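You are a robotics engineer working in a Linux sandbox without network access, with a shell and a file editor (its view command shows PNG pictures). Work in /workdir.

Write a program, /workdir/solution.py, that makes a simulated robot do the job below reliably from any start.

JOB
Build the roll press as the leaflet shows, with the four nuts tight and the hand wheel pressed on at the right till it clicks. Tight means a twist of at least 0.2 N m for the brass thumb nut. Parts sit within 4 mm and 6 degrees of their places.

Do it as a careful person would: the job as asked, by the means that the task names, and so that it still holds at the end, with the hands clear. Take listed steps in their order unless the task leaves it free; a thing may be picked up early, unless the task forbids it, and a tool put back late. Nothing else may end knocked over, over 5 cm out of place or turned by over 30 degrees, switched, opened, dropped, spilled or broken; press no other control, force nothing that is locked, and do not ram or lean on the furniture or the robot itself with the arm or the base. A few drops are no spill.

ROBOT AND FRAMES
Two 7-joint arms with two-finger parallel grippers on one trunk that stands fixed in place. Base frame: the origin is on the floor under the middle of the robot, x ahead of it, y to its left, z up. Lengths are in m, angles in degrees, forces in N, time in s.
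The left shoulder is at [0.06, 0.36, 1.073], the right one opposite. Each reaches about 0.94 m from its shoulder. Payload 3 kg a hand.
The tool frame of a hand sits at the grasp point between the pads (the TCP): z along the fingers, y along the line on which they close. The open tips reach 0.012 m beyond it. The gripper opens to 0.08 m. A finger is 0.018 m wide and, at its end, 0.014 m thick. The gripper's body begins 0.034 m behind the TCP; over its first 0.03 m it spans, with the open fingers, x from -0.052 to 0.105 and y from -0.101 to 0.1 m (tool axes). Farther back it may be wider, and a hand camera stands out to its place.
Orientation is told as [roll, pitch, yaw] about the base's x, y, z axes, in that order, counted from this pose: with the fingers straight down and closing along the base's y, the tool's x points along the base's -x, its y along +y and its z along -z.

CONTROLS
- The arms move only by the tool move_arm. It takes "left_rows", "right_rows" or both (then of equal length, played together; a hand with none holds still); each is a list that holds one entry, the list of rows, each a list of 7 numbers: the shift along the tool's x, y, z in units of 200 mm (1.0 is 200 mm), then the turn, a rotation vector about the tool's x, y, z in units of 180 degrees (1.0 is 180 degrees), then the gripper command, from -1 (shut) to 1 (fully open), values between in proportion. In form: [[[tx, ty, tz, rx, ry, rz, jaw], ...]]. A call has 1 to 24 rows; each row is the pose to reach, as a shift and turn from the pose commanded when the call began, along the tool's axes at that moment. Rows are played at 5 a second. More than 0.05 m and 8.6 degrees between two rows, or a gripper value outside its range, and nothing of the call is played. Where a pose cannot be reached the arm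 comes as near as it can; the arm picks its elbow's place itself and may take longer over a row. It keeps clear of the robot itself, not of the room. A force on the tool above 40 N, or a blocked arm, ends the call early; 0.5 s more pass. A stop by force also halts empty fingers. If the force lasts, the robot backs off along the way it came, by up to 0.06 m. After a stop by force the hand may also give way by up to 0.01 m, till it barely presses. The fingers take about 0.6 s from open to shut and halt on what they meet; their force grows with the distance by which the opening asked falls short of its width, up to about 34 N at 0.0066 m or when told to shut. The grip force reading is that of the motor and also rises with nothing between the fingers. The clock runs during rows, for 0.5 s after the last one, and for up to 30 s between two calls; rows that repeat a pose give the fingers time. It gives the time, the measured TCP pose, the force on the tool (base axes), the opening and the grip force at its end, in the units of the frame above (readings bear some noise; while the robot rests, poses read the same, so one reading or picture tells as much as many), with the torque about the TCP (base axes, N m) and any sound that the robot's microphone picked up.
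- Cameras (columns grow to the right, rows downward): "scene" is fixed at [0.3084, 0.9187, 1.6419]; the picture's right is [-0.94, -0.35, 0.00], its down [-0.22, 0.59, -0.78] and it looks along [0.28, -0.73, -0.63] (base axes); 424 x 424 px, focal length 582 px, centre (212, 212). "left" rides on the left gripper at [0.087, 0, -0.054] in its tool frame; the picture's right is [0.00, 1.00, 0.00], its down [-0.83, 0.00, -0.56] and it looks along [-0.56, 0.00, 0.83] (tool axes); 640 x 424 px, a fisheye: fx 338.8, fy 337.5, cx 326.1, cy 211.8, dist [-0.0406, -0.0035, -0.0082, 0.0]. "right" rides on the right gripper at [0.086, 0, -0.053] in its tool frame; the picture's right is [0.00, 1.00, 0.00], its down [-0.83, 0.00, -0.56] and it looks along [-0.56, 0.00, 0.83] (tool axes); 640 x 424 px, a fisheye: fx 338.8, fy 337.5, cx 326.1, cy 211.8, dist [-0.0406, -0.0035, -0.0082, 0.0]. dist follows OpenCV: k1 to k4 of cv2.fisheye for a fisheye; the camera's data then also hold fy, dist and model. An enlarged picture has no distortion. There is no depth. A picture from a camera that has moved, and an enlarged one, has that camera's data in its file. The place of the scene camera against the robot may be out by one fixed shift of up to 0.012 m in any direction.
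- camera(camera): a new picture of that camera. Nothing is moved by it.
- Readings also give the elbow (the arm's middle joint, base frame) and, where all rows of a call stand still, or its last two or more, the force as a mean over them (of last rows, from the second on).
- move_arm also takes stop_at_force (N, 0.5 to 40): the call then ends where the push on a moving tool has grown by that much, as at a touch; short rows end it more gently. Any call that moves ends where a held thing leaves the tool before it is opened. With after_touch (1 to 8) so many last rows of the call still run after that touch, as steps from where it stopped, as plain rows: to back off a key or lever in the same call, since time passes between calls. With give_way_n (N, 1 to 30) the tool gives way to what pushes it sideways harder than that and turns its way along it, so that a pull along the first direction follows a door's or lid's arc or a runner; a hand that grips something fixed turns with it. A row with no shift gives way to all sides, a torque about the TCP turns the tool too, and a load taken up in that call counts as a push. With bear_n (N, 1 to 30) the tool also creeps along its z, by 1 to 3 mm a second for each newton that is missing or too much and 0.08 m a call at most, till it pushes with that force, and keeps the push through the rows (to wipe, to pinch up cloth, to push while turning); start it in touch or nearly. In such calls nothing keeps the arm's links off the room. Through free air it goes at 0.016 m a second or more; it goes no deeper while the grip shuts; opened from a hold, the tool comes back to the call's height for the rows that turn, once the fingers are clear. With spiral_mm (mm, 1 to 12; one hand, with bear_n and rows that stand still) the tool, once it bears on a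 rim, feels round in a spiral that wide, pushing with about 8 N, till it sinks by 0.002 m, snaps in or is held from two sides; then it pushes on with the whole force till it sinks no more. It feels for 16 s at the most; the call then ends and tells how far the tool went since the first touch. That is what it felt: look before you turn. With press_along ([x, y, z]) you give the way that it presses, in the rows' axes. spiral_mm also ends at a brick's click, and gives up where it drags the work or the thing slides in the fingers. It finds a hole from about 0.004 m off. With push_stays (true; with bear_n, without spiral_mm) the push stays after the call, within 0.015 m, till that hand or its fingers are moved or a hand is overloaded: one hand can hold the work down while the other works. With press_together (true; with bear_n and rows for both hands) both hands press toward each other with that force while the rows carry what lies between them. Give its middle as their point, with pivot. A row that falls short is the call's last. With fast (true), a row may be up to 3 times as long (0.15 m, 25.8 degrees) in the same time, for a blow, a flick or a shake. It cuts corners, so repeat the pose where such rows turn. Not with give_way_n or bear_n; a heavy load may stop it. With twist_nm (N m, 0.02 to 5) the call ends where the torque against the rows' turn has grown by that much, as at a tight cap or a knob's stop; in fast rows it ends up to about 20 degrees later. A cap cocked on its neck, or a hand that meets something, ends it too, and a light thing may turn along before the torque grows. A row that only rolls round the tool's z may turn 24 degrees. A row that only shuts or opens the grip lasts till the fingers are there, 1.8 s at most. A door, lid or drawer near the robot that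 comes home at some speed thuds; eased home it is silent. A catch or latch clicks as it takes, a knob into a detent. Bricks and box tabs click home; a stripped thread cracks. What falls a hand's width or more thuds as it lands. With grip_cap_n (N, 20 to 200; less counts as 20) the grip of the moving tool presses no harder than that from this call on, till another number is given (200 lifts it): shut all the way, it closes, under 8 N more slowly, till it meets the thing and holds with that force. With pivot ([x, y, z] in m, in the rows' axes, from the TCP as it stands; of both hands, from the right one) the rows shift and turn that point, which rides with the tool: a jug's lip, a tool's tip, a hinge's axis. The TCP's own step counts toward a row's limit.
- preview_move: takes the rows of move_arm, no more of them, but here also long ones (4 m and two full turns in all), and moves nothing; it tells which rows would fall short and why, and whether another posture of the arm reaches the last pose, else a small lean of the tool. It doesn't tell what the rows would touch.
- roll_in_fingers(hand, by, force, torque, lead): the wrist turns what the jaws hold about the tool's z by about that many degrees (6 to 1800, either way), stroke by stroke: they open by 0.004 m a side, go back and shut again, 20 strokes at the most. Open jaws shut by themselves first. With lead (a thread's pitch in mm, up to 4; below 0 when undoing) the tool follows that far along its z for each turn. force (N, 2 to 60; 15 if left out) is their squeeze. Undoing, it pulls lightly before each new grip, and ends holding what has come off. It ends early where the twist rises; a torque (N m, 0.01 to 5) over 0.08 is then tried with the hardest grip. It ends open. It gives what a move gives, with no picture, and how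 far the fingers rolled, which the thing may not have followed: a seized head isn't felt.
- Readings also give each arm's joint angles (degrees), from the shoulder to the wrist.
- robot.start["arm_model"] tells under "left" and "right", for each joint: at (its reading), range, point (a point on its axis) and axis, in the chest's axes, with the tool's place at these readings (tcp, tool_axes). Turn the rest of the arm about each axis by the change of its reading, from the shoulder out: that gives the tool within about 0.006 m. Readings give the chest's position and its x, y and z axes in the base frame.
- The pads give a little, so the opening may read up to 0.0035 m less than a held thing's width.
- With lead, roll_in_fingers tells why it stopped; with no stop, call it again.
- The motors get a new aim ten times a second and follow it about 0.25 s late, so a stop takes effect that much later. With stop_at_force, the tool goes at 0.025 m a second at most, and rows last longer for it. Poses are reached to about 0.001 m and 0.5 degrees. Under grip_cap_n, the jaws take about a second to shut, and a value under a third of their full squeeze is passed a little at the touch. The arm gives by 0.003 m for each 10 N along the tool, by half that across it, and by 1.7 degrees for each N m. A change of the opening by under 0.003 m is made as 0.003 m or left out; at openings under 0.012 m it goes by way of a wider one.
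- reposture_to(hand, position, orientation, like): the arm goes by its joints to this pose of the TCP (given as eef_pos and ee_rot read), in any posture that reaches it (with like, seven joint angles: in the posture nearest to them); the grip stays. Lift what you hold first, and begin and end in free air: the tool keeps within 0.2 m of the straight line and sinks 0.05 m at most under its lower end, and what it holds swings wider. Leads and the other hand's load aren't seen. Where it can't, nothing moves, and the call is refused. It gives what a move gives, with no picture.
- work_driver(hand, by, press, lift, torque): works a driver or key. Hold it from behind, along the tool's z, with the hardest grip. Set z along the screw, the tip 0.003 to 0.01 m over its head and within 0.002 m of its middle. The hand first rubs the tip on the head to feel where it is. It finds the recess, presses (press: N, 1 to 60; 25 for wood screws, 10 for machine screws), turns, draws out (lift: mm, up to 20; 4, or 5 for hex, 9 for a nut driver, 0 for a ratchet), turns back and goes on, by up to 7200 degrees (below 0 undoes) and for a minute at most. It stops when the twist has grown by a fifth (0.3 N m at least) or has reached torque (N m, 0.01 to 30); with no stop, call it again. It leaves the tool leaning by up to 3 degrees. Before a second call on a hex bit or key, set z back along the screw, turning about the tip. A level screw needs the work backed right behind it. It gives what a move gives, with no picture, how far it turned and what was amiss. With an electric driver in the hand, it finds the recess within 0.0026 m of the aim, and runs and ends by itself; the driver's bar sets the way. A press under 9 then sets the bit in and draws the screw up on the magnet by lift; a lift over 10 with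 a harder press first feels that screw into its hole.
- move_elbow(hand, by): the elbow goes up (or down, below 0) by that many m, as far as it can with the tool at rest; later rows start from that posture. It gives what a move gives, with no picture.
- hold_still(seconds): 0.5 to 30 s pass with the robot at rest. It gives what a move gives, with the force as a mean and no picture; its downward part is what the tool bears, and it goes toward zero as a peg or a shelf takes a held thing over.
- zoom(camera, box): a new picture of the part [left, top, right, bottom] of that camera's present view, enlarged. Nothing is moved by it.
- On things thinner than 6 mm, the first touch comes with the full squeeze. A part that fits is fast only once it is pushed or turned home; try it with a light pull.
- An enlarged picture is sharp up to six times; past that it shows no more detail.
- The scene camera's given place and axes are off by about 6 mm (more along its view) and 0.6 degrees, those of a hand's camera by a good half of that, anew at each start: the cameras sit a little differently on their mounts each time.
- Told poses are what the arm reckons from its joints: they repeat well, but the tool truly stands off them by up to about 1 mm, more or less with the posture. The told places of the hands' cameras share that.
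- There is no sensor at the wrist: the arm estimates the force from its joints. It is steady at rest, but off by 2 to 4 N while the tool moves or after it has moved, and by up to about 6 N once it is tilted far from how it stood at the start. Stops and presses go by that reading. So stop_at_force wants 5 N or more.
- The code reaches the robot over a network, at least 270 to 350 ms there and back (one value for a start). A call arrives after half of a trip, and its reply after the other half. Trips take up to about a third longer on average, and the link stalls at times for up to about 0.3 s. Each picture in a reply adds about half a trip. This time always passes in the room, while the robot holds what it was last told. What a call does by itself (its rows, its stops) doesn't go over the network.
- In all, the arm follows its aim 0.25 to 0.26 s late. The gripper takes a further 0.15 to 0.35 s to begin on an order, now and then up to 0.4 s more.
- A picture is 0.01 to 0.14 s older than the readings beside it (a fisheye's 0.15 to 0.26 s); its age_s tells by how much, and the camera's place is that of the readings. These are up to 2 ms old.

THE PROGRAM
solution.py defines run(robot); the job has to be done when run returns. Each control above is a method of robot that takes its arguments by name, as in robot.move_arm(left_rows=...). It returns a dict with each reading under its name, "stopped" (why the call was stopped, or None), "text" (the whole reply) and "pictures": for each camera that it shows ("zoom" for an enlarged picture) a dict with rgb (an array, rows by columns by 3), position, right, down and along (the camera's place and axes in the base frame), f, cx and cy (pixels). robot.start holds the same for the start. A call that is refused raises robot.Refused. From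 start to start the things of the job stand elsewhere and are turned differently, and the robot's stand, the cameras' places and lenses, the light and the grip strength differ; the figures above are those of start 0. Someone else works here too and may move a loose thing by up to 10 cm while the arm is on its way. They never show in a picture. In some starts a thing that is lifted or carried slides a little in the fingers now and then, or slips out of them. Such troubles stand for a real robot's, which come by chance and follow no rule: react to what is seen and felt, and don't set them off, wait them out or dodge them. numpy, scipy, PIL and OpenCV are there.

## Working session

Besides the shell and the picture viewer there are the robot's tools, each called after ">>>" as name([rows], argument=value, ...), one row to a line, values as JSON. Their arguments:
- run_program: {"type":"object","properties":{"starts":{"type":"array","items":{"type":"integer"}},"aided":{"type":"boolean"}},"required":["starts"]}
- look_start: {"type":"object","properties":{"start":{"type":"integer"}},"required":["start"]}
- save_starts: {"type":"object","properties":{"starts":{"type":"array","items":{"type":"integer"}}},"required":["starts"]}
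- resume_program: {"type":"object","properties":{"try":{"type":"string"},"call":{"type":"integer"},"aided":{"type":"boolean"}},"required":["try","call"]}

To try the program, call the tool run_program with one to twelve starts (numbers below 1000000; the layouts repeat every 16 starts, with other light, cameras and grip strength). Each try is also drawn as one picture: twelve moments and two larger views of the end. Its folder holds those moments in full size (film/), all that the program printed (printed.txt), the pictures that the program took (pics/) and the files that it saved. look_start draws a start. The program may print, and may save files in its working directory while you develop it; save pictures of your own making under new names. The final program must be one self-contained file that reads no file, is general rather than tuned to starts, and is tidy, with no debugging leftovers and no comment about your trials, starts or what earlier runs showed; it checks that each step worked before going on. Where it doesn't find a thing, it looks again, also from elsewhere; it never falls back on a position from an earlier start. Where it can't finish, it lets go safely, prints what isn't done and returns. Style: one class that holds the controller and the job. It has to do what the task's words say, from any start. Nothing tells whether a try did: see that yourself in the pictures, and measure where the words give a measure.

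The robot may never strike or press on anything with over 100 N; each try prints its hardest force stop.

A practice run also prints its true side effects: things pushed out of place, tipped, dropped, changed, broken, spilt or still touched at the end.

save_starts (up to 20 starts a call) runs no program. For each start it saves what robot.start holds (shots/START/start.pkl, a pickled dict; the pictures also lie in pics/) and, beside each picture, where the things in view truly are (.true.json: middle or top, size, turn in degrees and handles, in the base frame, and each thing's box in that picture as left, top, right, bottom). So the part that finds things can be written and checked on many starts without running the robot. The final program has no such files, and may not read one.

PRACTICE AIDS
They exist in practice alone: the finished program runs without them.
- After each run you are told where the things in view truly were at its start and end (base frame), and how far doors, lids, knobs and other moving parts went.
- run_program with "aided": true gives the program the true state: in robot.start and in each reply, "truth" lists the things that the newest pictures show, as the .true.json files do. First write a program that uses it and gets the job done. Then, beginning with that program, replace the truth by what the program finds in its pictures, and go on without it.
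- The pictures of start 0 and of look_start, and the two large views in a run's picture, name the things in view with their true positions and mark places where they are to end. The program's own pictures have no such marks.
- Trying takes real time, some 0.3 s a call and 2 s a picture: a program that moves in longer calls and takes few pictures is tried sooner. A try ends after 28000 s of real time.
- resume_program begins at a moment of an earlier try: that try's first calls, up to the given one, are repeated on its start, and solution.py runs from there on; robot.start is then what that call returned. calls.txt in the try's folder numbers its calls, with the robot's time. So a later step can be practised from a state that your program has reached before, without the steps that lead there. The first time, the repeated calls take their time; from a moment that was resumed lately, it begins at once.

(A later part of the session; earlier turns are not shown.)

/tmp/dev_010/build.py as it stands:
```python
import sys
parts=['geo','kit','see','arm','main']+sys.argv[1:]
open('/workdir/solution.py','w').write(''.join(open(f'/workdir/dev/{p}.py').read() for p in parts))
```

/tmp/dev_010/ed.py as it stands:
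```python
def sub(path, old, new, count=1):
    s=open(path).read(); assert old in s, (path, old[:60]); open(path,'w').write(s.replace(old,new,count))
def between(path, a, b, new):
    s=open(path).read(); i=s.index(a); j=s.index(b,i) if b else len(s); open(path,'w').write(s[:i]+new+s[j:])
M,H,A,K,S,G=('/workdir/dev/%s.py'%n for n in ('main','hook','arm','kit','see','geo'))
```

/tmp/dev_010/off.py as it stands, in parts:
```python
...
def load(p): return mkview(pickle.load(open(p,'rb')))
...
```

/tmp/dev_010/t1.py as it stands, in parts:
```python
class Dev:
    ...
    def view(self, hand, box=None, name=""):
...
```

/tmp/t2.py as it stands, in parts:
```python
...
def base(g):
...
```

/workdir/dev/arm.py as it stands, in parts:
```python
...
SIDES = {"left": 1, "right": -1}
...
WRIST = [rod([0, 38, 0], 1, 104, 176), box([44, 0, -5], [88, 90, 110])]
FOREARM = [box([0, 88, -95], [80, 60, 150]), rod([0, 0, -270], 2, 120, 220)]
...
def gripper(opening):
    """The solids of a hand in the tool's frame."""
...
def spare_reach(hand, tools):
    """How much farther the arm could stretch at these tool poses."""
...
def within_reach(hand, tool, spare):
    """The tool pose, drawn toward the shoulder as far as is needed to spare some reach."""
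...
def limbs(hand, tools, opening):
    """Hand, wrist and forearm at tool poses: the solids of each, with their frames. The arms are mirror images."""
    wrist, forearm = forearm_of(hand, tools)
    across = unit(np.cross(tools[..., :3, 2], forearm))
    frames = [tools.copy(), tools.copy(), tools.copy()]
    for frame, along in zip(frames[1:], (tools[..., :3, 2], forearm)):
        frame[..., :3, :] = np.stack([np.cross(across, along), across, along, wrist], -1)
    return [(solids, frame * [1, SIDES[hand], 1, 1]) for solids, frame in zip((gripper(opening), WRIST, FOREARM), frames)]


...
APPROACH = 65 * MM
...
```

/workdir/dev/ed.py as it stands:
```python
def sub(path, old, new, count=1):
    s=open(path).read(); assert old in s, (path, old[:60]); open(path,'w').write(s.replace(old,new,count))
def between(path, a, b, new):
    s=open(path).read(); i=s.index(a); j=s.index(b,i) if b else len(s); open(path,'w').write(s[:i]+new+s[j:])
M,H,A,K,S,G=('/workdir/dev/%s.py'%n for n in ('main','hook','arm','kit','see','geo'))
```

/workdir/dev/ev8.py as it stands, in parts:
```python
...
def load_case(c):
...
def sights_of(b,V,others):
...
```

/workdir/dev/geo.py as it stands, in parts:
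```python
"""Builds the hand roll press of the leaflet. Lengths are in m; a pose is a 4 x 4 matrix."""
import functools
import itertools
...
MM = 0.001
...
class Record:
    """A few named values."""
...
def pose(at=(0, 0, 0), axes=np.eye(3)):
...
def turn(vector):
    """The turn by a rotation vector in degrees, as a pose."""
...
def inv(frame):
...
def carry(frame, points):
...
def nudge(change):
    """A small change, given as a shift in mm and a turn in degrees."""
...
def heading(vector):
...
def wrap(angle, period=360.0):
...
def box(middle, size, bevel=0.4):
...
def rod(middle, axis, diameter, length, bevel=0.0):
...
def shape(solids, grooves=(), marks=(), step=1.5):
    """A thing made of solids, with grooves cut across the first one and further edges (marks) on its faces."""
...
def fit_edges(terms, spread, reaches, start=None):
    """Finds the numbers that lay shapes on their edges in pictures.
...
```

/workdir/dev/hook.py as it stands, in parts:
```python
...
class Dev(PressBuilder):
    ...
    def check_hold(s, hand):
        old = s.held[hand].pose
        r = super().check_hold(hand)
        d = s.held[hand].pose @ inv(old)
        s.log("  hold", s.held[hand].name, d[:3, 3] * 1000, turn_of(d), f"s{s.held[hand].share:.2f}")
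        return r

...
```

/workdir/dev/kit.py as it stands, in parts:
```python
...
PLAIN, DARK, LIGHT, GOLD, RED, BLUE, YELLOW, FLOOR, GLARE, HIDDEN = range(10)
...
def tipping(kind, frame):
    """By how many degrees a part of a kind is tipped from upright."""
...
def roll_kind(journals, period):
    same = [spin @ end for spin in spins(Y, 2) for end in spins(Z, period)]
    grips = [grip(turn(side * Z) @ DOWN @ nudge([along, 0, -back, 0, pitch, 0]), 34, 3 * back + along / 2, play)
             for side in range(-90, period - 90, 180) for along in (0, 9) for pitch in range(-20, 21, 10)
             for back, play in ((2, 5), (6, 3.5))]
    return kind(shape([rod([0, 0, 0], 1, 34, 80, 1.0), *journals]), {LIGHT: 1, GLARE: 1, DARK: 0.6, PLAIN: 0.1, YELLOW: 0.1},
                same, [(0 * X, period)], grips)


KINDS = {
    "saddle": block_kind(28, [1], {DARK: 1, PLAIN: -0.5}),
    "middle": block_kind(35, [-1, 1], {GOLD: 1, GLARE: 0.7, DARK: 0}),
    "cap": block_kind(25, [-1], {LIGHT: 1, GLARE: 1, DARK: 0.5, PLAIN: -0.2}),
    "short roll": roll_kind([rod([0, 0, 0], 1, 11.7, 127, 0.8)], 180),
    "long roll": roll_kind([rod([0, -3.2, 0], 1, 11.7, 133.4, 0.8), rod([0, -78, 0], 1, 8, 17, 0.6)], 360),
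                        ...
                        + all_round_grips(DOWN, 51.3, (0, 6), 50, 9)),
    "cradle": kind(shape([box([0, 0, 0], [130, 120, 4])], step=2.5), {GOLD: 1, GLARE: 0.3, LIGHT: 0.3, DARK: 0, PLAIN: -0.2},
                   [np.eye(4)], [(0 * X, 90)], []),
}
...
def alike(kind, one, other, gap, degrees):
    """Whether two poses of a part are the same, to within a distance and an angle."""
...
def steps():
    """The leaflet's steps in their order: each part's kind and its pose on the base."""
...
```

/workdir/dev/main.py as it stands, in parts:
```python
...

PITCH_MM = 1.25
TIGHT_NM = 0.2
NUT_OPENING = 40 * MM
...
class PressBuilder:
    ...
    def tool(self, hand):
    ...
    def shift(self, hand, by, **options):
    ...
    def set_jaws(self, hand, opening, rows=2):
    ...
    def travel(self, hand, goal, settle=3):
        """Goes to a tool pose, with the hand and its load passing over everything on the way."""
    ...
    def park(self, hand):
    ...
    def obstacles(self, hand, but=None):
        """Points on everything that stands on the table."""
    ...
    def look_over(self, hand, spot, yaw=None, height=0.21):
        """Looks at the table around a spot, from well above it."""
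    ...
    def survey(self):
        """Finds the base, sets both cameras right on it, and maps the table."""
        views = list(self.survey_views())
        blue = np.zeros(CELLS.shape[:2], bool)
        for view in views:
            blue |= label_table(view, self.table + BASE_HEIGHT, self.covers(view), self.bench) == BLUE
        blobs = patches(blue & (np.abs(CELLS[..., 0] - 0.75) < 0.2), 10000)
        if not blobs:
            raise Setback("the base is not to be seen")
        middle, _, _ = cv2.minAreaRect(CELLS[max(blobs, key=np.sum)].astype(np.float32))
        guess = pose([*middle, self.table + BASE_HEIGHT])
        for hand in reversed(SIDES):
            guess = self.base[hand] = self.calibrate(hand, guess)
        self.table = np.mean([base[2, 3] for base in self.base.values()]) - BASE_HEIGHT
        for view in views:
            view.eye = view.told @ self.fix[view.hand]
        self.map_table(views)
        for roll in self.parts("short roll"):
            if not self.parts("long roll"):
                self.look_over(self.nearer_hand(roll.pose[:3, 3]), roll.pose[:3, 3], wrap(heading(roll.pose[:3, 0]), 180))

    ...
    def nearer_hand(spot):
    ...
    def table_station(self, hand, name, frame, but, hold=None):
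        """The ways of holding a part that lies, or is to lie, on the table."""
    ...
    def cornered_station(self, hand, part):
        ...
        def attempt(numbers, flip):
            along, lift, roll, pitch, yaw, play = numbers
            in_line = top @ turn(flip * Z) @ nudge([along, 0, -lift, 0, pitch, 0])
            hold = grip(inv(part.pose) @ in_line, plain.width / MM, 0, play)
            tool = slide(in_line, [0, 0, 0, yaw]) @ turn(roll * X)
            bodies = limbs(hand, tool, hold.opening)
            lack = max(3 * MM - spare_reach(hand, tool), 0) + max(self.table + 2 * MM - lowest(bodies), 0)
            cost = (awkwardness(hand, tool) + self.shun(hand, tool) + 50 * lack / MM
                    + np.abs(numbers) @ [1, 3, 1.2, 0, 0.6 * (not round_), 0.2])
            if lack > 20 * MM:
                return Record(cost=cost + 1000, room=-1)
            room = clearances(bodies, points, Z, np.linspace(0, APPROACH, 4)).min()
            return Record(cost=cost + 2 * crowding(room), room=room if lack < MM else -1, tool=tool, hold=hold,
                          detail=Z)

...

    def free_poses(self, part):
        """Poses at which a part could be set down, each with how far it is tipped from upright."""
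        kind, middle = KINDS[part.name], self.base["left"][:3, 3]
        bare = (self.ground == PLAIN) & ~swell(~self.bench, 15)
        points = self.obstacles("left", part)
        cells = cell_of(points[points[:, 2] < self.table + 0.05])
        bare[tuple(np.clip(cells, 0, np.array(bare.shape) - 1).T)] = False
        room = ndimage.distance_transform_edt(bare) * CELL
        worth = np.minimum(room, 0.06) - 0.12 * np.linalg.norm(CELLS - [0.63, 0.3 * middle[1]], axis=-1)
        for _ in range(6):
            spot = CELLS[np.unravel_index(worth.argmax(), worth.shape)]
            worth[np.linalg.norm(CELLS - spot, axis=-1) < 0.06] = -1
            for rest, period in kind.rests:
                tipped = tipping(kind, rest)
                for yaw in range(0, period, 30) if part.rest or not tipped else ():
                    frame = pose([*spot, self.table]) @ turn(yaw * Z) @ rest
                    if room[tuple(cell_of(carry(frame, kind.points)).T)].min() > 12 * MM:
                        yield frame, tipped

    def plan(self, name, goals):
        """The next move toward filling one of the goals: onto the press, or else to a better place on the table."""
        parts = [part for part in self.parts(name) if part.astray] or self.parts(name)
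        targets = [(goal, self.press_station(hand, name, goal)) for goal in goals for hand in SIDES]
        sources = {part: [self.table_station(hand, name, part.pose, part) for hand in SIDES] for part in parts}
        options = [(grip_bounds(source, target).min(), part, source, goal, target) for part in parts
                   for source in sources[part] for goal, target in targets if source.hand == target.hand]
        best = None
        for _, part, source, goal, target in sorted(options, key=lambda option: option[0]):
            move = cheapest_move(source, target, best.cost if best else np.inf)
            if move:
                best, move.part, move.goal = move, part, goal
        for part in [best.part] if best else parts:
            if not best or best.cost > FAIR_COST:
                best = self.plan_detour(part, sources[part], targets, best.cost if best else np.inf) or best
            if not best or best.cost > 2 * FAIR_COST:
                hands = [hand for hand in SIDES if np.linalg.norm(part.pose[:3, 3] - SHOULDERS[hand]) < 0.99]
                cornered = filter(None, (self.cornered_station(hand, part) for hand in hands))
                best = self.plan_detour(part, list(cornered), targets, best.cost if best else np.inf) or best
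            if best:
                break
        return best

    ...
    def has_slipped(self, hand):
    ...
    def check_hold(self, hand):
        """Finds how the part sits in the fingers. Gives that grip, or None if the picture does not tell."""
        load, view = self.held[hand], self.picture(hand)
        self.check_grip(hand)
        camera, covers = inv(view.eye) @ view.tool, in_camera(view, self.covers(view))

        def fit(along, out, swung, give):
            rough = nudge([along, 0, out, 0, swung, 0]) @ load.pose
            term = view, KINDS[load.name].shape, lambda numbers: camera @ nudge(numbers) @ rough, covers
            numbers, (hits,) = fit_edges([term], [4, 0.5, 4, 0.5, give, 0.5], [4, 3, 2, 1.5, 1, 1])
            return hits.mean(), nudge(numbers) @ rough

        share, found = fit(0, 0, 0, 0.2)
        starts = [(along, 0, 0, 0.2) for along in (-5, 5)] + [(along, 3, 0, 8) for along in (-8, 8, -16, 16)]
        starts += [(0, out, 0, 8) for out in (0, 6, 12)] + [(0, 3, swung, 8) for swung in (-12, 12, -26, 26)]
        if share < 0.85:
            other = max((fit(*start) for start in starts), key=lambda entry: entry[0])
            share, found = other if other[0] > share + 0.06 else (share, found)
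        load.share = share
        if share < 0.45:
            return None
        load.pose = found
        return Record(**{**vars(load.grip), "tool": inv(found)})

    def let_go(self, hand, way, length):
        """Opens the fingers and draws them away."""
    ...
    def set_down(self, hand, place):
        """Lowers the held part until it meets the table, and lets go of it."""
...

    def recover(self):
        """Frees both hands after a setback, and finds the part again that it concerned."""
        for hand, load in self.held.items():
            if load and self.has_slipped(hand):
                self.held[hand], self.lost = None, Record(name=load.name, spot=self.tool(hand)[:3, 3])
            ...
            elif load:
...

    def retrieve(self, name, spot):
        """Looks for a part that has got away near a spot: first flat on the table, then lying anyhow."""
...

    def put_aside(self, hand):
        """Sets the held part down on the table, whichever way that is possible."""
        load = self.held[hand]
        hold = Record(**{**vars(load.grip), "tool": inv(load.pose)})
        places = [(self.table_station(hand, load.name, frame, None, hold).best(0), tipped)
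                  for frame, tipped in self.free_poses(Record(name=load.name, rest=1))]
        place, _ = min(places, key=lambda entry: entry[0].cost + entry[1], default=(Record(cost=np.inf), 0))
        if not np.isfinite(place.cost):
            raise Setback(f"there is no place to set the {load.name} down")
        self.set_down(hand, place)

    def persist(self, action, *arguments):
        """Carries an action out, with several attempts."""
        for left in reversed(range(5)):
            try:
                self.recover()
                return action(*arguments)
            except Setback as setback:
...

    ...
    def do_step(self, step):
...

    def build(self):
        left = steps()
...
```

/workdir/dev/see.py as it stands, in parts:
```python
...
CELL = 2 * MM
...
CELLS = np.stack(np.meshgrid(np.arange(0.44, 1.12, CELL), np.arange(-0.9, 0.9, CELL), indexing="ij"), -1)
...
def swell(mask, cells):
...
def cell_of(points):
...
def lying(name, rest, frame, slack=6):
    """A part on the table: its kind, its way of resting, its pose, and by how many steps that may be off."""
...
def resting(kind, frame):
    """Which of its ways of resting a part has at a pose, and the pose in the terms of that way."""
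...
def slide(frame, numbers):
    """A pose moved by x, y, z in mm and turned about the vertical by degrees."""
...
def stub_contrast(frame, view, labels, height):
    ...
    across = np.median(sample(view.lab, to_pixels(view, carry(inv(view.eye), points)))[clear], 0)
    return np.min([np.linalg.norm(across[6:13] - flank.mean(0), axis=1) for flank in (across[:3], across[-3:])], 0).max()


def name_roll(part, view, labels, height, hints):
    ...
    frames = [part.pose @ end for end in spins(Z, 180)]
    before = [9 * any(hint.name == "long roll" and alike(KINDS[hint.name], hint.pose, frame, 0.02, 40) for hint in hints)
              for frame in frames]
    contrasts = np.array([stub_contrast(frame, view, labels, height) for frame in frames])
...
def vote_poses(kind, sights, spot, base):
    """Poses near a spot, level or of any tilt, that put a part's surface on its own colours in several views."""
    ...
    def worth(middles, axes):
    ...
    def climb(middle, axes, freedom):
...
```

View /workdir/v/a.png

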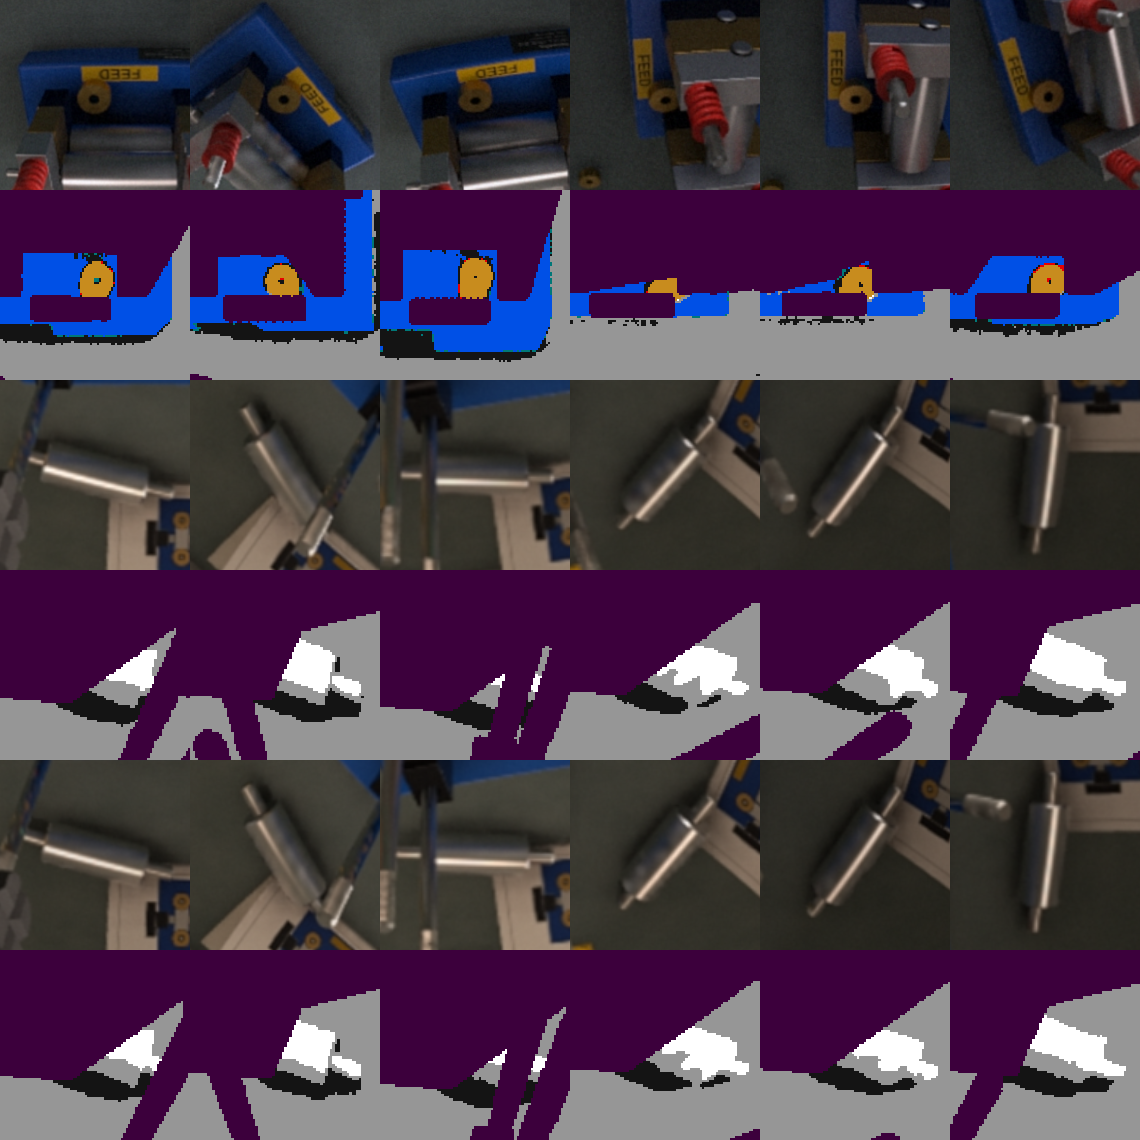

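```bash
cd /workdir; cat dev/geo.py | sed -n 175,311p; cat > /tmp/a4.py <<'E'
exec(open('/workdir/dev/ev8.py').read())
C=pickle.load(open('/tmp/about.pkl','rb'))
c=C[int(sys.argv[1])]; b,V,o,spot,true=load_case(c); S=sights_of(b,V,o); name=c['name']; k=KINDS[name]
for rough in vote_poses(k,S,spot,V[0].base)+[pose(true['at'])]:
    terms = [(view, k.shape, lambda numbers, view=view: inv(view.eye) @ rough @ nudge(numbers), covers) for view, _, covers in S]
    numbers, hits = fit_edges(terms, [6, 6, 6, 10, 10, 10], [5, 4, 3, 2, 1.5, 1, 1]); h=np.concatenate(hits); f=rough@nudge(numbers)
    print(((rough[:3,3]-true['at'])*1000).round(), tipping(k,rough).round(), '->', ((f[:3,3]-true['at'])*1000).round(1), tipping(k,f).round(), h.mean().round(2), (h-.4).sum().round(), [x.mean().round(2) for x in hits])
E
OMP_NUM_THREADS=1 python3 /tmp/a4.py 7
```

```text
def seen_edges(thing, eye):
    """The edge samples of a shape that it does not hide itself."""
    edges = np.vstack([part for solid in thing.solids for part in solid_edges(solid, eye, thing.step)])
    for groove in thing.grooves:
        edges = edges[gap_to(groove, edges[:, :3]) > 0]
    edges = np.vstack([edges, *thing.marks])
    for solid in thing.solids:
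        shrink = max(0.15 * MM, 1.05 * solid.bevel if solid.axis is None else 0)
        rays = edges[:, :3] - eye
        hidden = hit_depth(solid, eye, rays, shrink) < 1
        if solid.axis is not None and solid.bevel:
            hidden &= hit_depth(solid, eye, rays) < 1 - 2 * solid.bevel / np.linalg.norm(rays, axis=1)
        edges = edges[~hidden]
    return edges


# ---------------------------------------------------------------- pictures

def to_pixels(view, points):
    """Pixels of points given in the camera's frame."""
    x, y, z = np.moveaxis(points, -1, 0)
    if view.dist is None:
        scale = 1 / np.maximum(z, 1e-3)
    else:
        radius = np.hypot(x, y) + 1e-12
        angle = np.minimum(np.arctan2(radius, z), 1.5)
        scale = angle * np.polyval([*view.dist[::-1], 1], angle ** 2) / radius
    return np.stack([x * scale, y * scale], -1) * view.focal + view.centre


def in_picture(view, pixels, border=2):
    return ((pixels > border) & (pixels < np.array(view.lab.shape[1::-1]) - 1 - border)).all(-1)


def sample(image, pixels):
    flat = pixels.reshape(-1, pixels.shape[-2], 2).astype(np.float32)
    out = cv2.remap(image, flat[..., 0], flat[..., 1], cv2.INTER_LINEAR, borderMode=cv2.BORDER_REPLICATE)
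    return out.reshape(pixels.shape[:-1] + image.shape[2:])


def lay_edges(view, thing, frame, covers=()):
    """Points, pixels and pixel normals of a shape's edges. Poses are in the camera's frame."""
    edges = seen_edges(thing, inv(frame)[:3, 3])
    points = carry(frame, edges[:, :3])
    pixels = to_pixels(view, points)
    keep = in_picture(view, pixels, 4) & (points[:, 2] > 0.02)
    for cover, place in covers:
        eye = inv(place)
        for solid in cover.solids:
            keep &= hit_depth(solid, eye[:3, 3], points @ eye[:3, :3].T, -0.7 * MM) > 1
    along = unit(to_pixels(view, carry(frame, edges[:, :3] + 0.1 * MM * edges[:, 3:])) - pixels)
    return edges[keep, :3], pixels[keep], (along[:, ::-1] * [1, -1])[keep]


def find_edges(view, pixels, normals, reach):
    """The offset of the likeliest colour edge across each sample, and how far to trust it."""
    steps = np.arange(-np.ceil(reach) - 1, np.ceil(reach) + 2)
    across = pixels[:, None] + steps[:, None] * normals[:, None]
    along = normals[:, None, ::-1] * [1, -1]
    profile = sum(sample(view.lab, across + k * along) for k in (-1.5, 0, 1.5)) / 3
    slope = np.linalg.norm(ndimage.gaussian_filter1d(profile, 1.0, axis=1, order=1, mode="nearest"), axis=2)
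    before, here, after = slope[:, :-2], slope[:, 1:-1], slope[:, 2:]
    merit = np.where((here >= before) & (here > after), np.sqrt(here) * np.exp(-(steps[1:-1] / reach) ** 2), 0)
    best = np.arange(len(pixels)), merit.argmax(1)
    fine = (before[best] - after[best]) / np.minimum(2 * (before[best] - 2 * here[best] + after[best]), -1e-6)
    trust = np.clip((here[best] - 0.35) / 1.2, 0, 1) * (merit[best] > 0)
    return steps[1:-1][best[1]] + np.clip(fine, -1, 1), trust


def edge_maps(lab):
    """How strong an edge each pixel has across each of six directions."""
    smooth = cv2.GaussianBlur(lab, (0, 0), 1.2)
    down, right = np.gradient(smooth, axis=(0, 1))
    return np.array([np.linalg.norm(np.cos(angle) * right + np.sin(angle) * down, axis=2) ** 0.5
                     for angle in np.arange(6) * np.pi / 6])


def sweep(view, thing, place, covers, ticks):
    """The numbers, among all mixes of their ticks, that lay a shape on the strongest edges."""
    points, pixels, normals = lay_edges(view, thing, place(np.zeros(len(ticks))), covers)
    spots = pixels
    for axis, values in zip(np.eye(len(ticks)), ticks):
        moves = [to_pixels(view, carry(place(value * axis), points)) - pixels for value in values]
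        spots = spots[..., None, :, :] + np.float32(moves)
    column, row = np.moveaxis(np.clip(spots + 0.5, 0, np.array(view.lab.shape[1::-1]) - 1).astype(int), -1, 0)
    facing = np.round(np.arctan2(normals[:, 1], normals[:, 0]) * 6 / np.pi).astype(int) % 6
    strength = view.edges[facing, row, column].sum(-1)
    return np.array([values[n] for values, n in zip(ticks, np.unravel_index(strength.argmax(), strength.shape))])


def fit_edges(terms, spread, reaches, start=None):
    """Finds the numbers that lay shapes on their edges in pictures.

    A term is (view, shape, the shape's pose in the camera as a function of the numbers, covers). The numbers
    are expected within spread of zero. Reaches are the search widths in mm, round by round. Gives the numbers
    and, for each term's edge samples, how surely (0 to 1) they were found where they should be.
    """
    spread = np.asarray(spread, float)
    numbers = np.zeros(len(spread)) if start is None else np.array(start, float)
    for reach in reaches:
        matches, hits = [], []
        for view, thing, place, covers in terms:
            frame = place(numbers)
            points, pixels, normals = lay_edges(view, thing, frame, covers)
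            if len(points) < 8:
                hits.append(np.zeros(1))
                continue
            per_mm = view.focal[0] * MM / np.median(np.linalg.norm(carry(frame, points), axis=1))
            width = max(reach * per_mm, 1.6)
            offsets, trust = find_edges(view, pixels, normals, width)
            hits.append(trust * (np.abs(offsets) < max(0.5 * per_mm, 1.0)))
            matches.append((view, place, points, pixels + offsets[:, None] * normals, normals, trust, width / 3))
        if not matches:
            break

        def misses(values):
            return np.concatenate([((to_pixels(view, carry(place(values), points)) - aims) * normals).sum(1) / scale
                                   for view, place, points, aims, normals, _, scale in matches])

        miss = misses(numbers)
        slopes = np.stack([misses(numbers + 0.01 * axis) - miss for axis in np.eye(len(numbers))], 1) / 0.01
        trust = np.concatenate([match[5] for match in matches])
        step = np.zeros(len(numbers))
        for _ in range(5):
            weighted = slopes.T * (trust / (1 + (miss + slopes @ step) ** 2))
            step = -np.linalg.solve(weighted @ slopes + np.diag(4 / spread ** 2),
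                                    weighted @ miss + 4 * numbers / spread ** 2)
        numbers += step
    return numbers, hits


def best_fit(term, ticks, spread):
    """The better of two edge fits of one shape: from where it is expected, and from the best of a sweep."""
    fits = [fit_edges([term], spread, [2.5, 1.8, 1.2, 1, 1], start) for start in (None, sweep(*term, ticks))]
    numbers, (hits,) = max(fits, key=lambda fit: fit[1][0].mean())
    return numbers, hits
[ 4. -1.  5.] 90.0 -> [ 2.3 -0.9  0.3] 67.0 0.56 103.0 [np.float32(0.66), np.float32(0.52), np.float32(0.63), np.float32(0.49), np.float32(0.53), np.float32(0.54)]
[ 1. -1.  7.] 90.0 -> [ 2.6 -0.4  0.2] 67.0 0.57 106.0 [np.float32(0.62), np.float32(0.56), np.float32(0.6), np.float32(0.51), np.float32(0.45), np.float32(0.67)]
[-1. -0.  4.] 90.0 -> [-1.5 -3.1  1.1] 85.0 0.48 64.0 [np.float32(0.39), np.float32(0.47), np.float32(0.4), np.float32(0.58), np.float32(0.6), np.float32(0.51)]
[-2.  0.  5.] 90.0 -> [-3.3 -1.7  2.9] 100.0 0.44 37.0 [np.float32(0.4), np.float32(0.47), np.float32(0.45), np.float32(0.46), np.float32(0.41), np.float32(0.47)]
[2. 3. 5.] 90.0 -> [1.4 1.8 1.4] 74.0 0.48 58.0 [np.float32(0.51), np.float32(0.58), np.float32(0.62), np.float32(0.33), np.float32(0.41), np.float32(0.44)]
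[ 2. -1.  6.] 105.0 -> [ 3.  -0.3  0.9] 76.0 0.52 76.0 [np.float32(0.61), np.float32(0.48), np.float32(0.59), np.float32(0.43), np.float32(0.44), np.float32(0.54)]
[-1.  2.  3.] 62.0 -> [-1.4  1.   2.2] 71.0 0.35 -46.0 [np.float32(0.29), np.float32(0.41), np.float32(0.31), np.float32(0.34), np.float32(0.29), np.float32(0.45)]
[1. 3. 6.] 117.0 -> [2.2 1.9 4.4] 129.0 0.41 7.0 [np.float32(0.36), np.float32(0.38), np.float32(0.38), np.float32(0.41), np.float32(0.48), np.float32(0.43)]
[1. 2. 2.] 74.0 -> [-0.4  2.4  1.9] 70.0 0.45 38.0 [np.float32(0.39), np.float32(0.62), np.float32(0.35), np.float32(0.52), np.float32(0.37), np.float32(0.48)]
[-0.  3.  6.] 132.0 -> [-0.2  2.1  3.8] 134.0 0.49 83.0 [np.float32(0.5), np.float32(0.39), np.float32(0.54), np.float32(0.55), np.float32(0.46), np.float32(0.5)]
[0. 0. 0.] 0.0 -> [ 0.1 -0.1 -1.3] 0.0 0.9 320.0 [np.float32(0.91), np.float32(0.89), np.float32(0.91), np.float32(0.91), np.float32(0.85), np.float32(0.9)]
```

```bash
cd /workdir; python3 - <<'E'
exec(open('dev/ed.py').read())
between(S,'    level = [(turn(yaw * Z) @ rest)','    return poses','''    groups = [([(turn(yaw * Z) @ rest)[:3, :3] for yaw in range(0, period, 10)], 0, 2) for rest, period in kind.rests]
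    for turns, tilt, count in groups + [(Rotation.random(400, 0).as_matrix(), 2.5, 5)]:
        table = np.array([worth(middles, axes) for axes in turns])
        found = [climb(middles[table[way].argmax()], turns[way], [1, 1, 1, tilt, tilt, 2.5])
                 for way in np.argsort(-table.max(1))[:6 * count]]
        limit = len(poses) + count
        for score, frame in sorted(found, key=lambda entry: -entry[0]):
            if score > 0.1 and len(poses) < limit and not any(alike(kind, frame, old, 5 * MM, 15) for old in poses):
                poses.append(frame)
''')
between(S,'def find_astray','def overlap','''def levelled(kind, frame):
    """A part's pose, turned about its middle into the nearest of its ways of resting."""
    rest, frame = resting(kind, frame)
    axis = np.cross(frame[:3, :3] @ kind.rests[rest][0][2, :3], Z)
    return pose(frame[:3, 3], turn(np.degrees(axis))[:3, :3] @ frame[:3, :3])


def find_astray(name, sights, spot, base):
    """A part that lies anyhow near a spot, or None. A sight is a view with its labels and its covers."""
    kind = KINDS[name]

    def fit(rough, level=False):
        def place(numbers):
            return slide(rough, numbers) if level else rough @ nudge(numbers)

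        terms = [(view, kind.shape, lambda numbers, view=view: inv(view.eye) @ place(numbers), covers)
                 for view, _, covers in sights]
        numbers, hits = fit_edges(terms, [6, 6, 6, 10] + [10, 10] * (not level), [5, 4, 3, 2, 1.5, 1, 1])
        hits = np.concatenate(hits)
        return Record(pose=place(numbers), share=hits.mean(), merit=(hits - 0.4).sum())

    best = max(map(fit, vote_poses(kind, sights, spot, base)), key=lambda entry: entry.merit, default=None)
    if not best:
        return None
    for _ in range(2):
        others = [fit(best.pose @ turn(angle * axis)) for axis in (X, Y, Z) for angle in (90, 180)]
        best = max(best, fit(best.pose), *others, key=lambda entry: entry.merit)
    level = fit(levelled(kind, best.pose), True)
    best = level if level.share > best.share - 0.04 else best
    part = lying(name, *resting(kind, best.pose))
    part.astray, part.share = True, best.share
    return part if best.share > 0.6 else None


''')
E
time OMP_NUM_THREADS=1 python3 /tmp/a3.py
```

```text
0 start10 saddle [0.767, 0.009, 0.794] 0 d1 [9s] e[-0.  -0.4 -1.6] tip 0 s0.82
1 start10 middle [0.683, 0.0, 0.778] 90 d79 [9s] e[ 0.1 -0.2 -0.9] tip 90 s0.78
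2 start10 cap [0.826, 0.099, 0.752] 0 d39 [9s] e[-0.4  0.6 -0.3] tip 0 s0.74
3 start10 cap [0.826, 0.099, 0.752] 0 d108 [8s] e[-0.5  0.9 -0.6] tip 0 s0.74
4 start12 middle [0.746, 0.175, 0.797] 0 d4 [8s] e[ 0.   0.4 -1.3] tip 3 s0.80
5 start12 spring [0.728, 0.118, 0.792] 0 d2 [5s] e[-0.4  0.4 -0.4] tip 0 s0.84
6 start12 spring [0.787, 0.038, 0.876] 90 d21 [5s] e[-0.2  0.3 -1. ] tip 90 s0.74
7 start12 nut [0.744, 0.08, 0.788] 0 d1 [7s] e[ 0.2 -0.  -1.3] tip 0 s0.90
8 start13 saddle [0.679, -0.073, 0.778] 90 d38 [9s] e[-0.4 -0.2 -1.3] tip 90 s0.79
9 start13 short roll [0.951, -0.057, 0.757] 90 d205 [6s] NONE 30 27 30 25 23 22 24
10 start13 short roll [0.951, -0.057, 0.757] 90 d180 [7s] NONE 25 21 35 31 31 35 25
11 start13 short roll [0.951, -0.057, 0.757] 90 d222 [6s] NONE 21 15 11 26 46 30 27
12 start13 short roll [0.951, -0.057, 0.757] 90 d222 [6s] NONE 18 15 23 37 43 42 52
13 start14 saddle [0.748, -0.112, 0.794] 0 d7 [8s] e[ 0.1 -0.5 -1.4] tip 0 s0.84
14 start14 short roll [0.757, 0.088, 0.757] 90 d123 [6s] NONE 30 38 40 60 70 39 61
15 start14 short roll [0.757, 0.088, 0.757] 90 d189 [8s] NONE 34 28 61 39 72 61 50
16 start14 cap [0.786, -0.022, 0.792] 0 d5 [9s] e[-0.1 -0.6 -0.3] tip 0 s0.75
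17 start14 cap [0.786, -0.022, 0.792] 0 d78 [7s] e[-0.  -1.2  0.2] tip 7 s0.83
18 start15 saddle [0.756, 0.019, 0.794] 0 d2 [8s] e[-0.1  0.3 -1.7] tip 0 s0.86
19 start15 saddle [0.79, 0.052, 0.925] 0 d0 [8s] e[-0.3 -0.1 -0.7] tip 0 s0.75
20 start7 saddle [0.748, 0.226, 0.79] 90 d75 [7s] e[ 0.2 -0.4 -1.2] tip 90 s0.81
21 start7 saddle [0.801, 0.23, 0.794] 0 d1 [8s] e[-0.5  0.2 -1.8] tip 0 s0.88
22 start7 middle [0.595, 0.149, 0.75] 90 d136 [10s] e[-0.6  0.3 -1.5] tip 90 s0.74
23 start7 long roll [0.8, 0.391, 0.757] 90 d125 [6s] NONE 14 10 14 11 11 25 12
24 start7 long roll [0.8, 0.391, 0.757] 90 d192 [7s] NONE 15 21 9 6 27 10 14
25 start7 cap [0.918, 0.27, 0.75] 90 d136 [8s] e[ 0.9 -1.1 -1.9] tip 90 s0.76
26 start7 cap [0.918, 0.27, 0.75] 90 d154 [8s] e[ 0.6 -0.6 -1.1] tip 90 s0.75
real	2m0.493s
user	3m17.651s
sys	0m4.094s
```

```bash
cd /workdir; python3 - <<'E'
exec(open('dev/ed.py').read())
sub(S,'''    best = max(map(fit, vote_poses(kind, sights, spot, base)), key=lambda entry: entry.merit, default=None)
    if not best:
        return None
''','''    places = [base @ goal for step in steps() for wanted, goal in step if wanted == name]
    best = max(map(fit, vote_poses(kind, sights, spot, base) + places), key=lambda entry: entry.merit)
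''')
between(M,'    def free_poses','    def plan(self','''    def free_spots(self, part):
        """Bare spots on the table that both arms reach well, and a map of the room around each cell."""
        bare = (self.ground == PLAIN) & ~swell(~self.bench, 15)
        points = self.obstacles("left", part)
        cells = cell_of(points[points[:, 2] < self.table + 0.05])
        bare[tuple(np.clip(cells, 0, np.array(bare.shape) - 1).T)] = False
        room, spots = ndimage.distance_transform_edt(bare) * CELL, []
        worth = np.minimum(room, 0.06) - 0.12 * np.linalg.norm(CELLS - [0.63, 0.3 * self.base["left"][1, 3]], axis=-1)
        for _ in range(6):
            spots.append(CELLS[np.unravel_index(worth.argmax(), worth.shape)])
            worth[np.linalg.norm(CELLS - spots[-1], axis=-1) < 0.06] = -1
        return [np.array([*spot, self.table]) for spot in spots], room

    def free_poses(self, part):
        """Poses at which a part could be set down, each with how far it is tipped from upright."""
        kind, (spots, room) = KINDS[part.name], self.free_spots(part)
        for spot, (rest, period) in itertools.product(spots, kind.rests):
            tipped = tipping(kind, rest)
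            for yaw in range(0, period, 30) if part.rest or not tipped else ():
                frame = pose(spot) @ turn(yaw * Z) @ rest
                if room[tuple(cell_of(carry(frame, kind.points)).T)].min() > 12 * MM:
                    yield frame, tipped

''')
between(M,'    def put_aside','    def persist','''    def put_aside(self, hand):
        """Sets the held part down on the table: the right way up if the arm can, else as it is held."""
        load = self.held[hand]
        hold = Record(**{**vars(load.grip), "tool": inv(load.pose)})
        places = [(self.table_station(hand, load.name, frame, None, hold).best(0), tipped)
                  for frame, tipped in self.free_poses(Record(name=load.name, rest=1))]
        place, _ = min(places, key=lambda entry: entry[0].cost + entry[1], default=(Record(cost=np.inf), 0))
        if np.isfinite(place.cost):
            self.set_down(hand, place)
        else:
            spot = self.free_spots(None)[0][0]
            self.travel(hand, within_reach(hand, pose(spot + 0.1 * Z, self.aim[hand][:3, :3]), 0.02))
            self.shift(hand, -0.1 * Z, stop_at_force=8)
            self.lost = Record(name=load.name, spot=spot)
            self.let_go(hand, Z, APPROACH)

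''')
between(M,'    def build(self)',None,'''    def retire(self):
        """Sets down whatever is still held, and takes the hands clear."""
        for hand in sorted(SIDES, key=lambda hand: not self.held[hand]):
            for _ in range(3):
                with contextlib.suppress(Setback):
                    if self.held[hand]:
                        self.put_aside(hand)
                    self.park(hand)

    def build(self):
        left = steps()
        try:
            self.persist(self.survey)
            while left:
                self.do_step(left[0])
                left.pop(0)
        except Setback as setback:
            print(f"Not done: {', '.join(step[0][0] for step in left)} ({setback}).")
        self.retire()
''')
sub(M,"        load.share = share\n","")
sub(M,"for left in reversed(range(5)):","for left in reversed(range(ATTEMPTS)):")
sub(M,"PITCH_MM = 1.25\n","ATTEMPTS = 6\nPITCH_MM = 1.25\n")
sub(G,"import functools","import contextlib\nimport functools")
sub(H,'''f"s{s.held[hand].share:.2f}")''','''r is not None)''')
sub(M,'''            lack = max(3 * MM - spare_reach(hand, tool), 0) + max''','''            spare = min(spare_reach(hand, tool), spare_reach(hand, pose(APPROACH * Z) @ tool))
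            lack = max(3 * MM - spare, 0) + max''')
E
head -20 dev/geo.py; cat dev/lint.py | head -30; python3 dev/build.py hook r_full; python3 dev/lint.py
```

```text
"""Builds the hand roll press of the leaflet. Lengths are in m; a pose is a 4 x 4 matrix."""
import contextlib
import functools
import itertools

import cv2
import numpy as np
from scipy import ndimage, optimize
from scipy.spatial.transform import Rotation

MM = 0.001
X, Y, Z = np.eye(3)


class Record:
    """A few named values."""

    def __init__(self, **values):
        self.__dict__.update(values)

import ast,sys,builtins,symtable
src=open(sys.argv[1] if len(sys.argv)>1 else '/workdir/solution.py').read()
top=symtable.symtable(src,'s','exec'); defined={s.get_name() for s in top.get_symbols() if s.is_assigned() or s.is_imported() or s.is_namespace()}|set(dir(builtins))
used=set()
def walk(t):
    for s in t.get_symbols():
        if s.is_global() and s.is_referenced():
            used.add(s.get_name())
            if s.get_name() not in defined: print('undefined',s.get_name(),'in',t.get_name())
        elif t.get_type()=='function' and s.is_local() and not s.is_referenced() and not s.get_name().startswith(('_','.')) and not any(s.get_name() in [x.get_name() for x in c.get_symbols()] for c in t.get_children()): print('unused local',s.get_name(),'in',t.get_name())
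    for c in t.get_children(): walk(c)
walk(top)
print('unused globals',sorted(defined-set(dir(builtins))-used))
tree=ast.parse(src)
attrs={n.attr for n in ast.walk(tree) if isinstance(n,ast.Attribute) and isinstance(n.ctx,ast.Load)}
for c in tree.body:
    if isinstance(c,ast.ClassDef):
        ms={f.name for f in c.body if isinstance(f,ast.FunctionDef)}
        print(c.name,'unused methods',sorted(m for m in ms if m not in attrs and not m.startswith('__')))
        if c.name=='PressBuilder':
            st={n.attr for n in ast.walk(c) if isinstance(n,ast.Attribute) and isinstance(n.value,ast.Name) and n.value.id=='self' and isinstance(n.ctx,ast.Store)}
            print(' unknown self.',{n.attr for n in ast.walk(c) if isinstance(n,ast.Attribute) and isinstance(n.value,ast.Name) and n.value.id=='self'}-st-ms)
print('long lines',[i+1 for i,l in enumerate(src.split('\n')) if len(l)>120][:40])
unused local step in skin
unused local down in edge_maps
unused local right in edge_maps
unused local points in sweep
unused local axis in sweep
unused local values in misses
unused local spread in best_fit
unused local step in oblong
unused local axis in spins
unused local height in top_grips
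unused local width in top_grips
unused local facing in all_round_grips
unused local width in all_round_grips
unused local backs in all_round_grips
unused local cost in all_round_grips
unused local middle in all_round_grips
unused local colours in kind
unused local name in pair
unused local height in pair
unused local name in four
unused local height in four
unused local least in patches
unused local most in patches
unused local numbers in patches
unused local stats in patches
unused local number in match_outline
unused local gain in match_outline
unused local view in in_camera
unused local eye in stub_contrast
unused local view in name_roll
unused local labels in name_roll
unused local height in name_roll
unused local hints in name_roll
unused local covers in find_parts
unused local covers in find_cradle
unused local guess in find_cradle
unused local climb in vote_poses
unused local tilt in vote_poses
unused local rest in vote_poses
unused local height in map_bench
unused local foot in map_bench
unused local opening in gripper
unused local links in gripper
unused local opening in gripper_cover
unused local links in gripper_cover
unused local base in viewpoints
unused local side in viewpoints
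unused local local in least_gaps
unused local under in height_over
unused local down in height_over
unused local but in obstacles
unused local name in parts
unused local self in twist
unused local hand in twist
unused local bearing in spin_nut
unused local known in retrieve
unused local hold in put_aside
unused local self in tell
unused local s in reducer_override
unused globals ['io', 'run']
Record unused methods []
Station unused methods []
Setback unused methods []
PressBuilder unused methods []
 unknown self. set()
Counter unused methods []
Pick unused methods ['reducer_override']
Dev unused methods []
long lines [392, 411, 646, 652, 889, 1288, 1880, 1884, 1928, 1929, 1937, 1946, 1950, 1955, 1970, 1992, 1994, 1999, 2000, 2010]
```

```bash
cd /workdir; python3 - <<'E'
exec(open('dev/ed.py').read())
between(M,'    def recover(self)','    def retrieve','''    def free_hands(self):
        for hand, load in self.held.items():
            if load and self.has_slipped(hand):
                self.held[hand], self.lost = None, Record(name=load.name, spot=self.tool(hand)[:3, 3])
                self.set_jaws(hand, 0.08, rows=4)
            elif load:
                self.put_aside(hand)

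    def recover(self):
        """Frees both hands after a setback, and finds the part again that it concerned."""
        self.free_hands()
        if self.lost:
            self.retrieve(self.lost.name, self.lost.spot)
            self.lost = None

''')
between(M,'    def retire(self)','    def build','''    def retire(self):
        """Sets down whatever is still held, and takes the hands clear."""
        for hand in [*SIDES] * 3:
            with contextlib.suppress(Setback):
                self.free_hands()
                self.park(hand)

''')
sub(M,'''                self.look_over(self.nearer_hand(roll.pose[:3, 3]), roll.pose[:3, 3], wrap(heading(roll.pose[:3, 0]), 180))''','''                spot = roll.pose[:3, 3]
                self.look_over(self.nearer_hand(spot), spot, wrap(heading(roll.pose[:3, 0]), 180))''')
sub(K,'''    return kind(shape([rod([0, 0, 0], 1, 34, 80, 1.0), *journals]), {LIGHT: 1, GLARE: 1, DARK: 0.6, PLAIN: 0.1, YELLOW: 0.1},
                same, [(0 * X, period)], grips)''','''    return kind(shape([rod([0, 0, 0], 1, 34, 80, 1.0), *journals]),
                {LIGHT: 1, GLARE: 1, DARK: 0.6, PLAIN: 0.1, YELLOW: 0.1}, same, [(0 * X, period)], grips)''')
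sub(K,'''    "cradle": kind(shape([box([0, 0, 0], [130, 120, 4])], step=2.5), {GOLD: 1, GLARE: 0.3, LIGHT: 0.3, DARK: 0, PLAIN: -0.2},
                   [np.eye(4)], [(0 * X, 90)], []),''','''    "cradle": kind(shape([box([0, 0, 0], [130, 120, 4])], step=2.5),
                   {GOLD: 1, GLARE: 0.3, LIGHT: 0.3, DARK: 0, PLAIN: -0.2}, [np.eye(4)], [(0 * X, 90)], []),''')
sub(S,'''    return np.min([np.linalg.norm(across[6:13] - flank.mean(0), axis=1) for flank in (across[:3], across[-3:])], 0).max()''','''    flanks = across[:3].mean(0), across[-3:].mean(0)
    return np.min([np.linalg.norm(across[6:13] - flank, axis=1) for flank in flanks], 0).max()''')
sub(S,'''    before = [9 * any(hint.name == "long roll" and alike(KINDS[hint.name], hint.pose, frame, 0.02, 40) for hint in hints)
              for frame in frames]''','''    before = [9 * any(hint.name == "long roll" and alike(KINDS[hint.name], hint.pose, frame, 0.02, 40)
                      for hint in hints) for frame in frames]''')
sub(A,'''    return [(solids, frame * [1, SIDES[hand], 1, 1]) for solids, frame in zip((gripper(opening), WRIST, FOREARM), frames)]''','''    return [(solids, frame * [1, SIDES[hand], 1, 1])
            for solids, frame in zip((gripper(opening), WRIST, FOREARM), frames)]''')
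E
python3 dev/build.py; python3 dev/lint.py | grep -v "unused local"; python3 dev/build.py hook r_full; cat dev/ev2.py | head -30; OMP_NUM_THREADS=1 timeout 500 python3 dev/ev2.py 60 runs/010_start1 2>&1 | tail -20
```

```text
unused globals ['PressBuilder']
Record unused methods []
Station unused methods []
Setback unused methods []
PressBuilder unused methods ['build']
 unknown self. set()
long lines []
exec(open('/workdir/dev/ev.py').read())
from multiprocessing import Pool
def nums(hand,t):
    n=tool_numbers(hand,t); return f'{n[0]*1000:.0f},{n[1]*1000:.0f},{n[2]*1000:.0f} y{n[3]:.0f} l{np.hypot(n[4],n[5]):.0f} sp{spare_reach(hand,t)*1000:.0f}'
def one(run):
  b=state(run)
  if True:
    b.bench=np.abs(CELLS[...,0]-0.75)<0.2; b.cradle=None; b.loose=[]; b.ground=np.full(CELLS.shape[:2],HIDDEN,np.uint8)
    V=pics(run,'survey_views')
    for v in V: v.eye=v.told@b.fix[v.hand]
    b.map_table(V)
  out=run; tot=0
  for step in steps():
    name,goals=step[0][0],[g for _,g in step]
    n=0
    while goals and n<8:
      t=time.time(); m=b.plan(name,goals); n+=1; tot=max(tot,time.time()-t)
      if not m: out+=f'\n  NO {name}'; break
      if m.cost>float(sys.argv[1]) or m.goal is None: out+=f'\n  {name[:5]} {m.hand[0]} c{m.cost:.0f} w{m.grip.width*1000:.0f} {nums(m.hand,m.pick.tool)} -> {"TABLE" if m.goal is None else "press"} {nums(m.hand,m.place.tool)}'
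      b.loose.remove(m.part); b.aim[m.hand]=m.place.tool
      if m.goal is None:
        b.loose.append(lying(name,*resting(KINDS[name],m.place.frame)))
      else:
        goals=[g for g in goals if g is not m.goal]; b.built.append((name,m.goal if name!='nut' else pose([*m.goal[:2,3],NUT_DOWN])))
  return out+f'\n  slowest {tot:.1f}s'
if __name__=='__main__':
  cv2.setNumThreads(1)
  for o in Pool(2).map(one,sys.argv[2:]): print(o)
runs/010_start1
  saddl l c64 w20 656,58,760 y-102 l25 sp101 -> press 780,47,910 y-180 l25 sp95
  cap l c173 w20 869,176,764 y-1 l18 sp3 -> TABLE 651,-70,764 y0 l8 sp88
  slowest 30.7s
```

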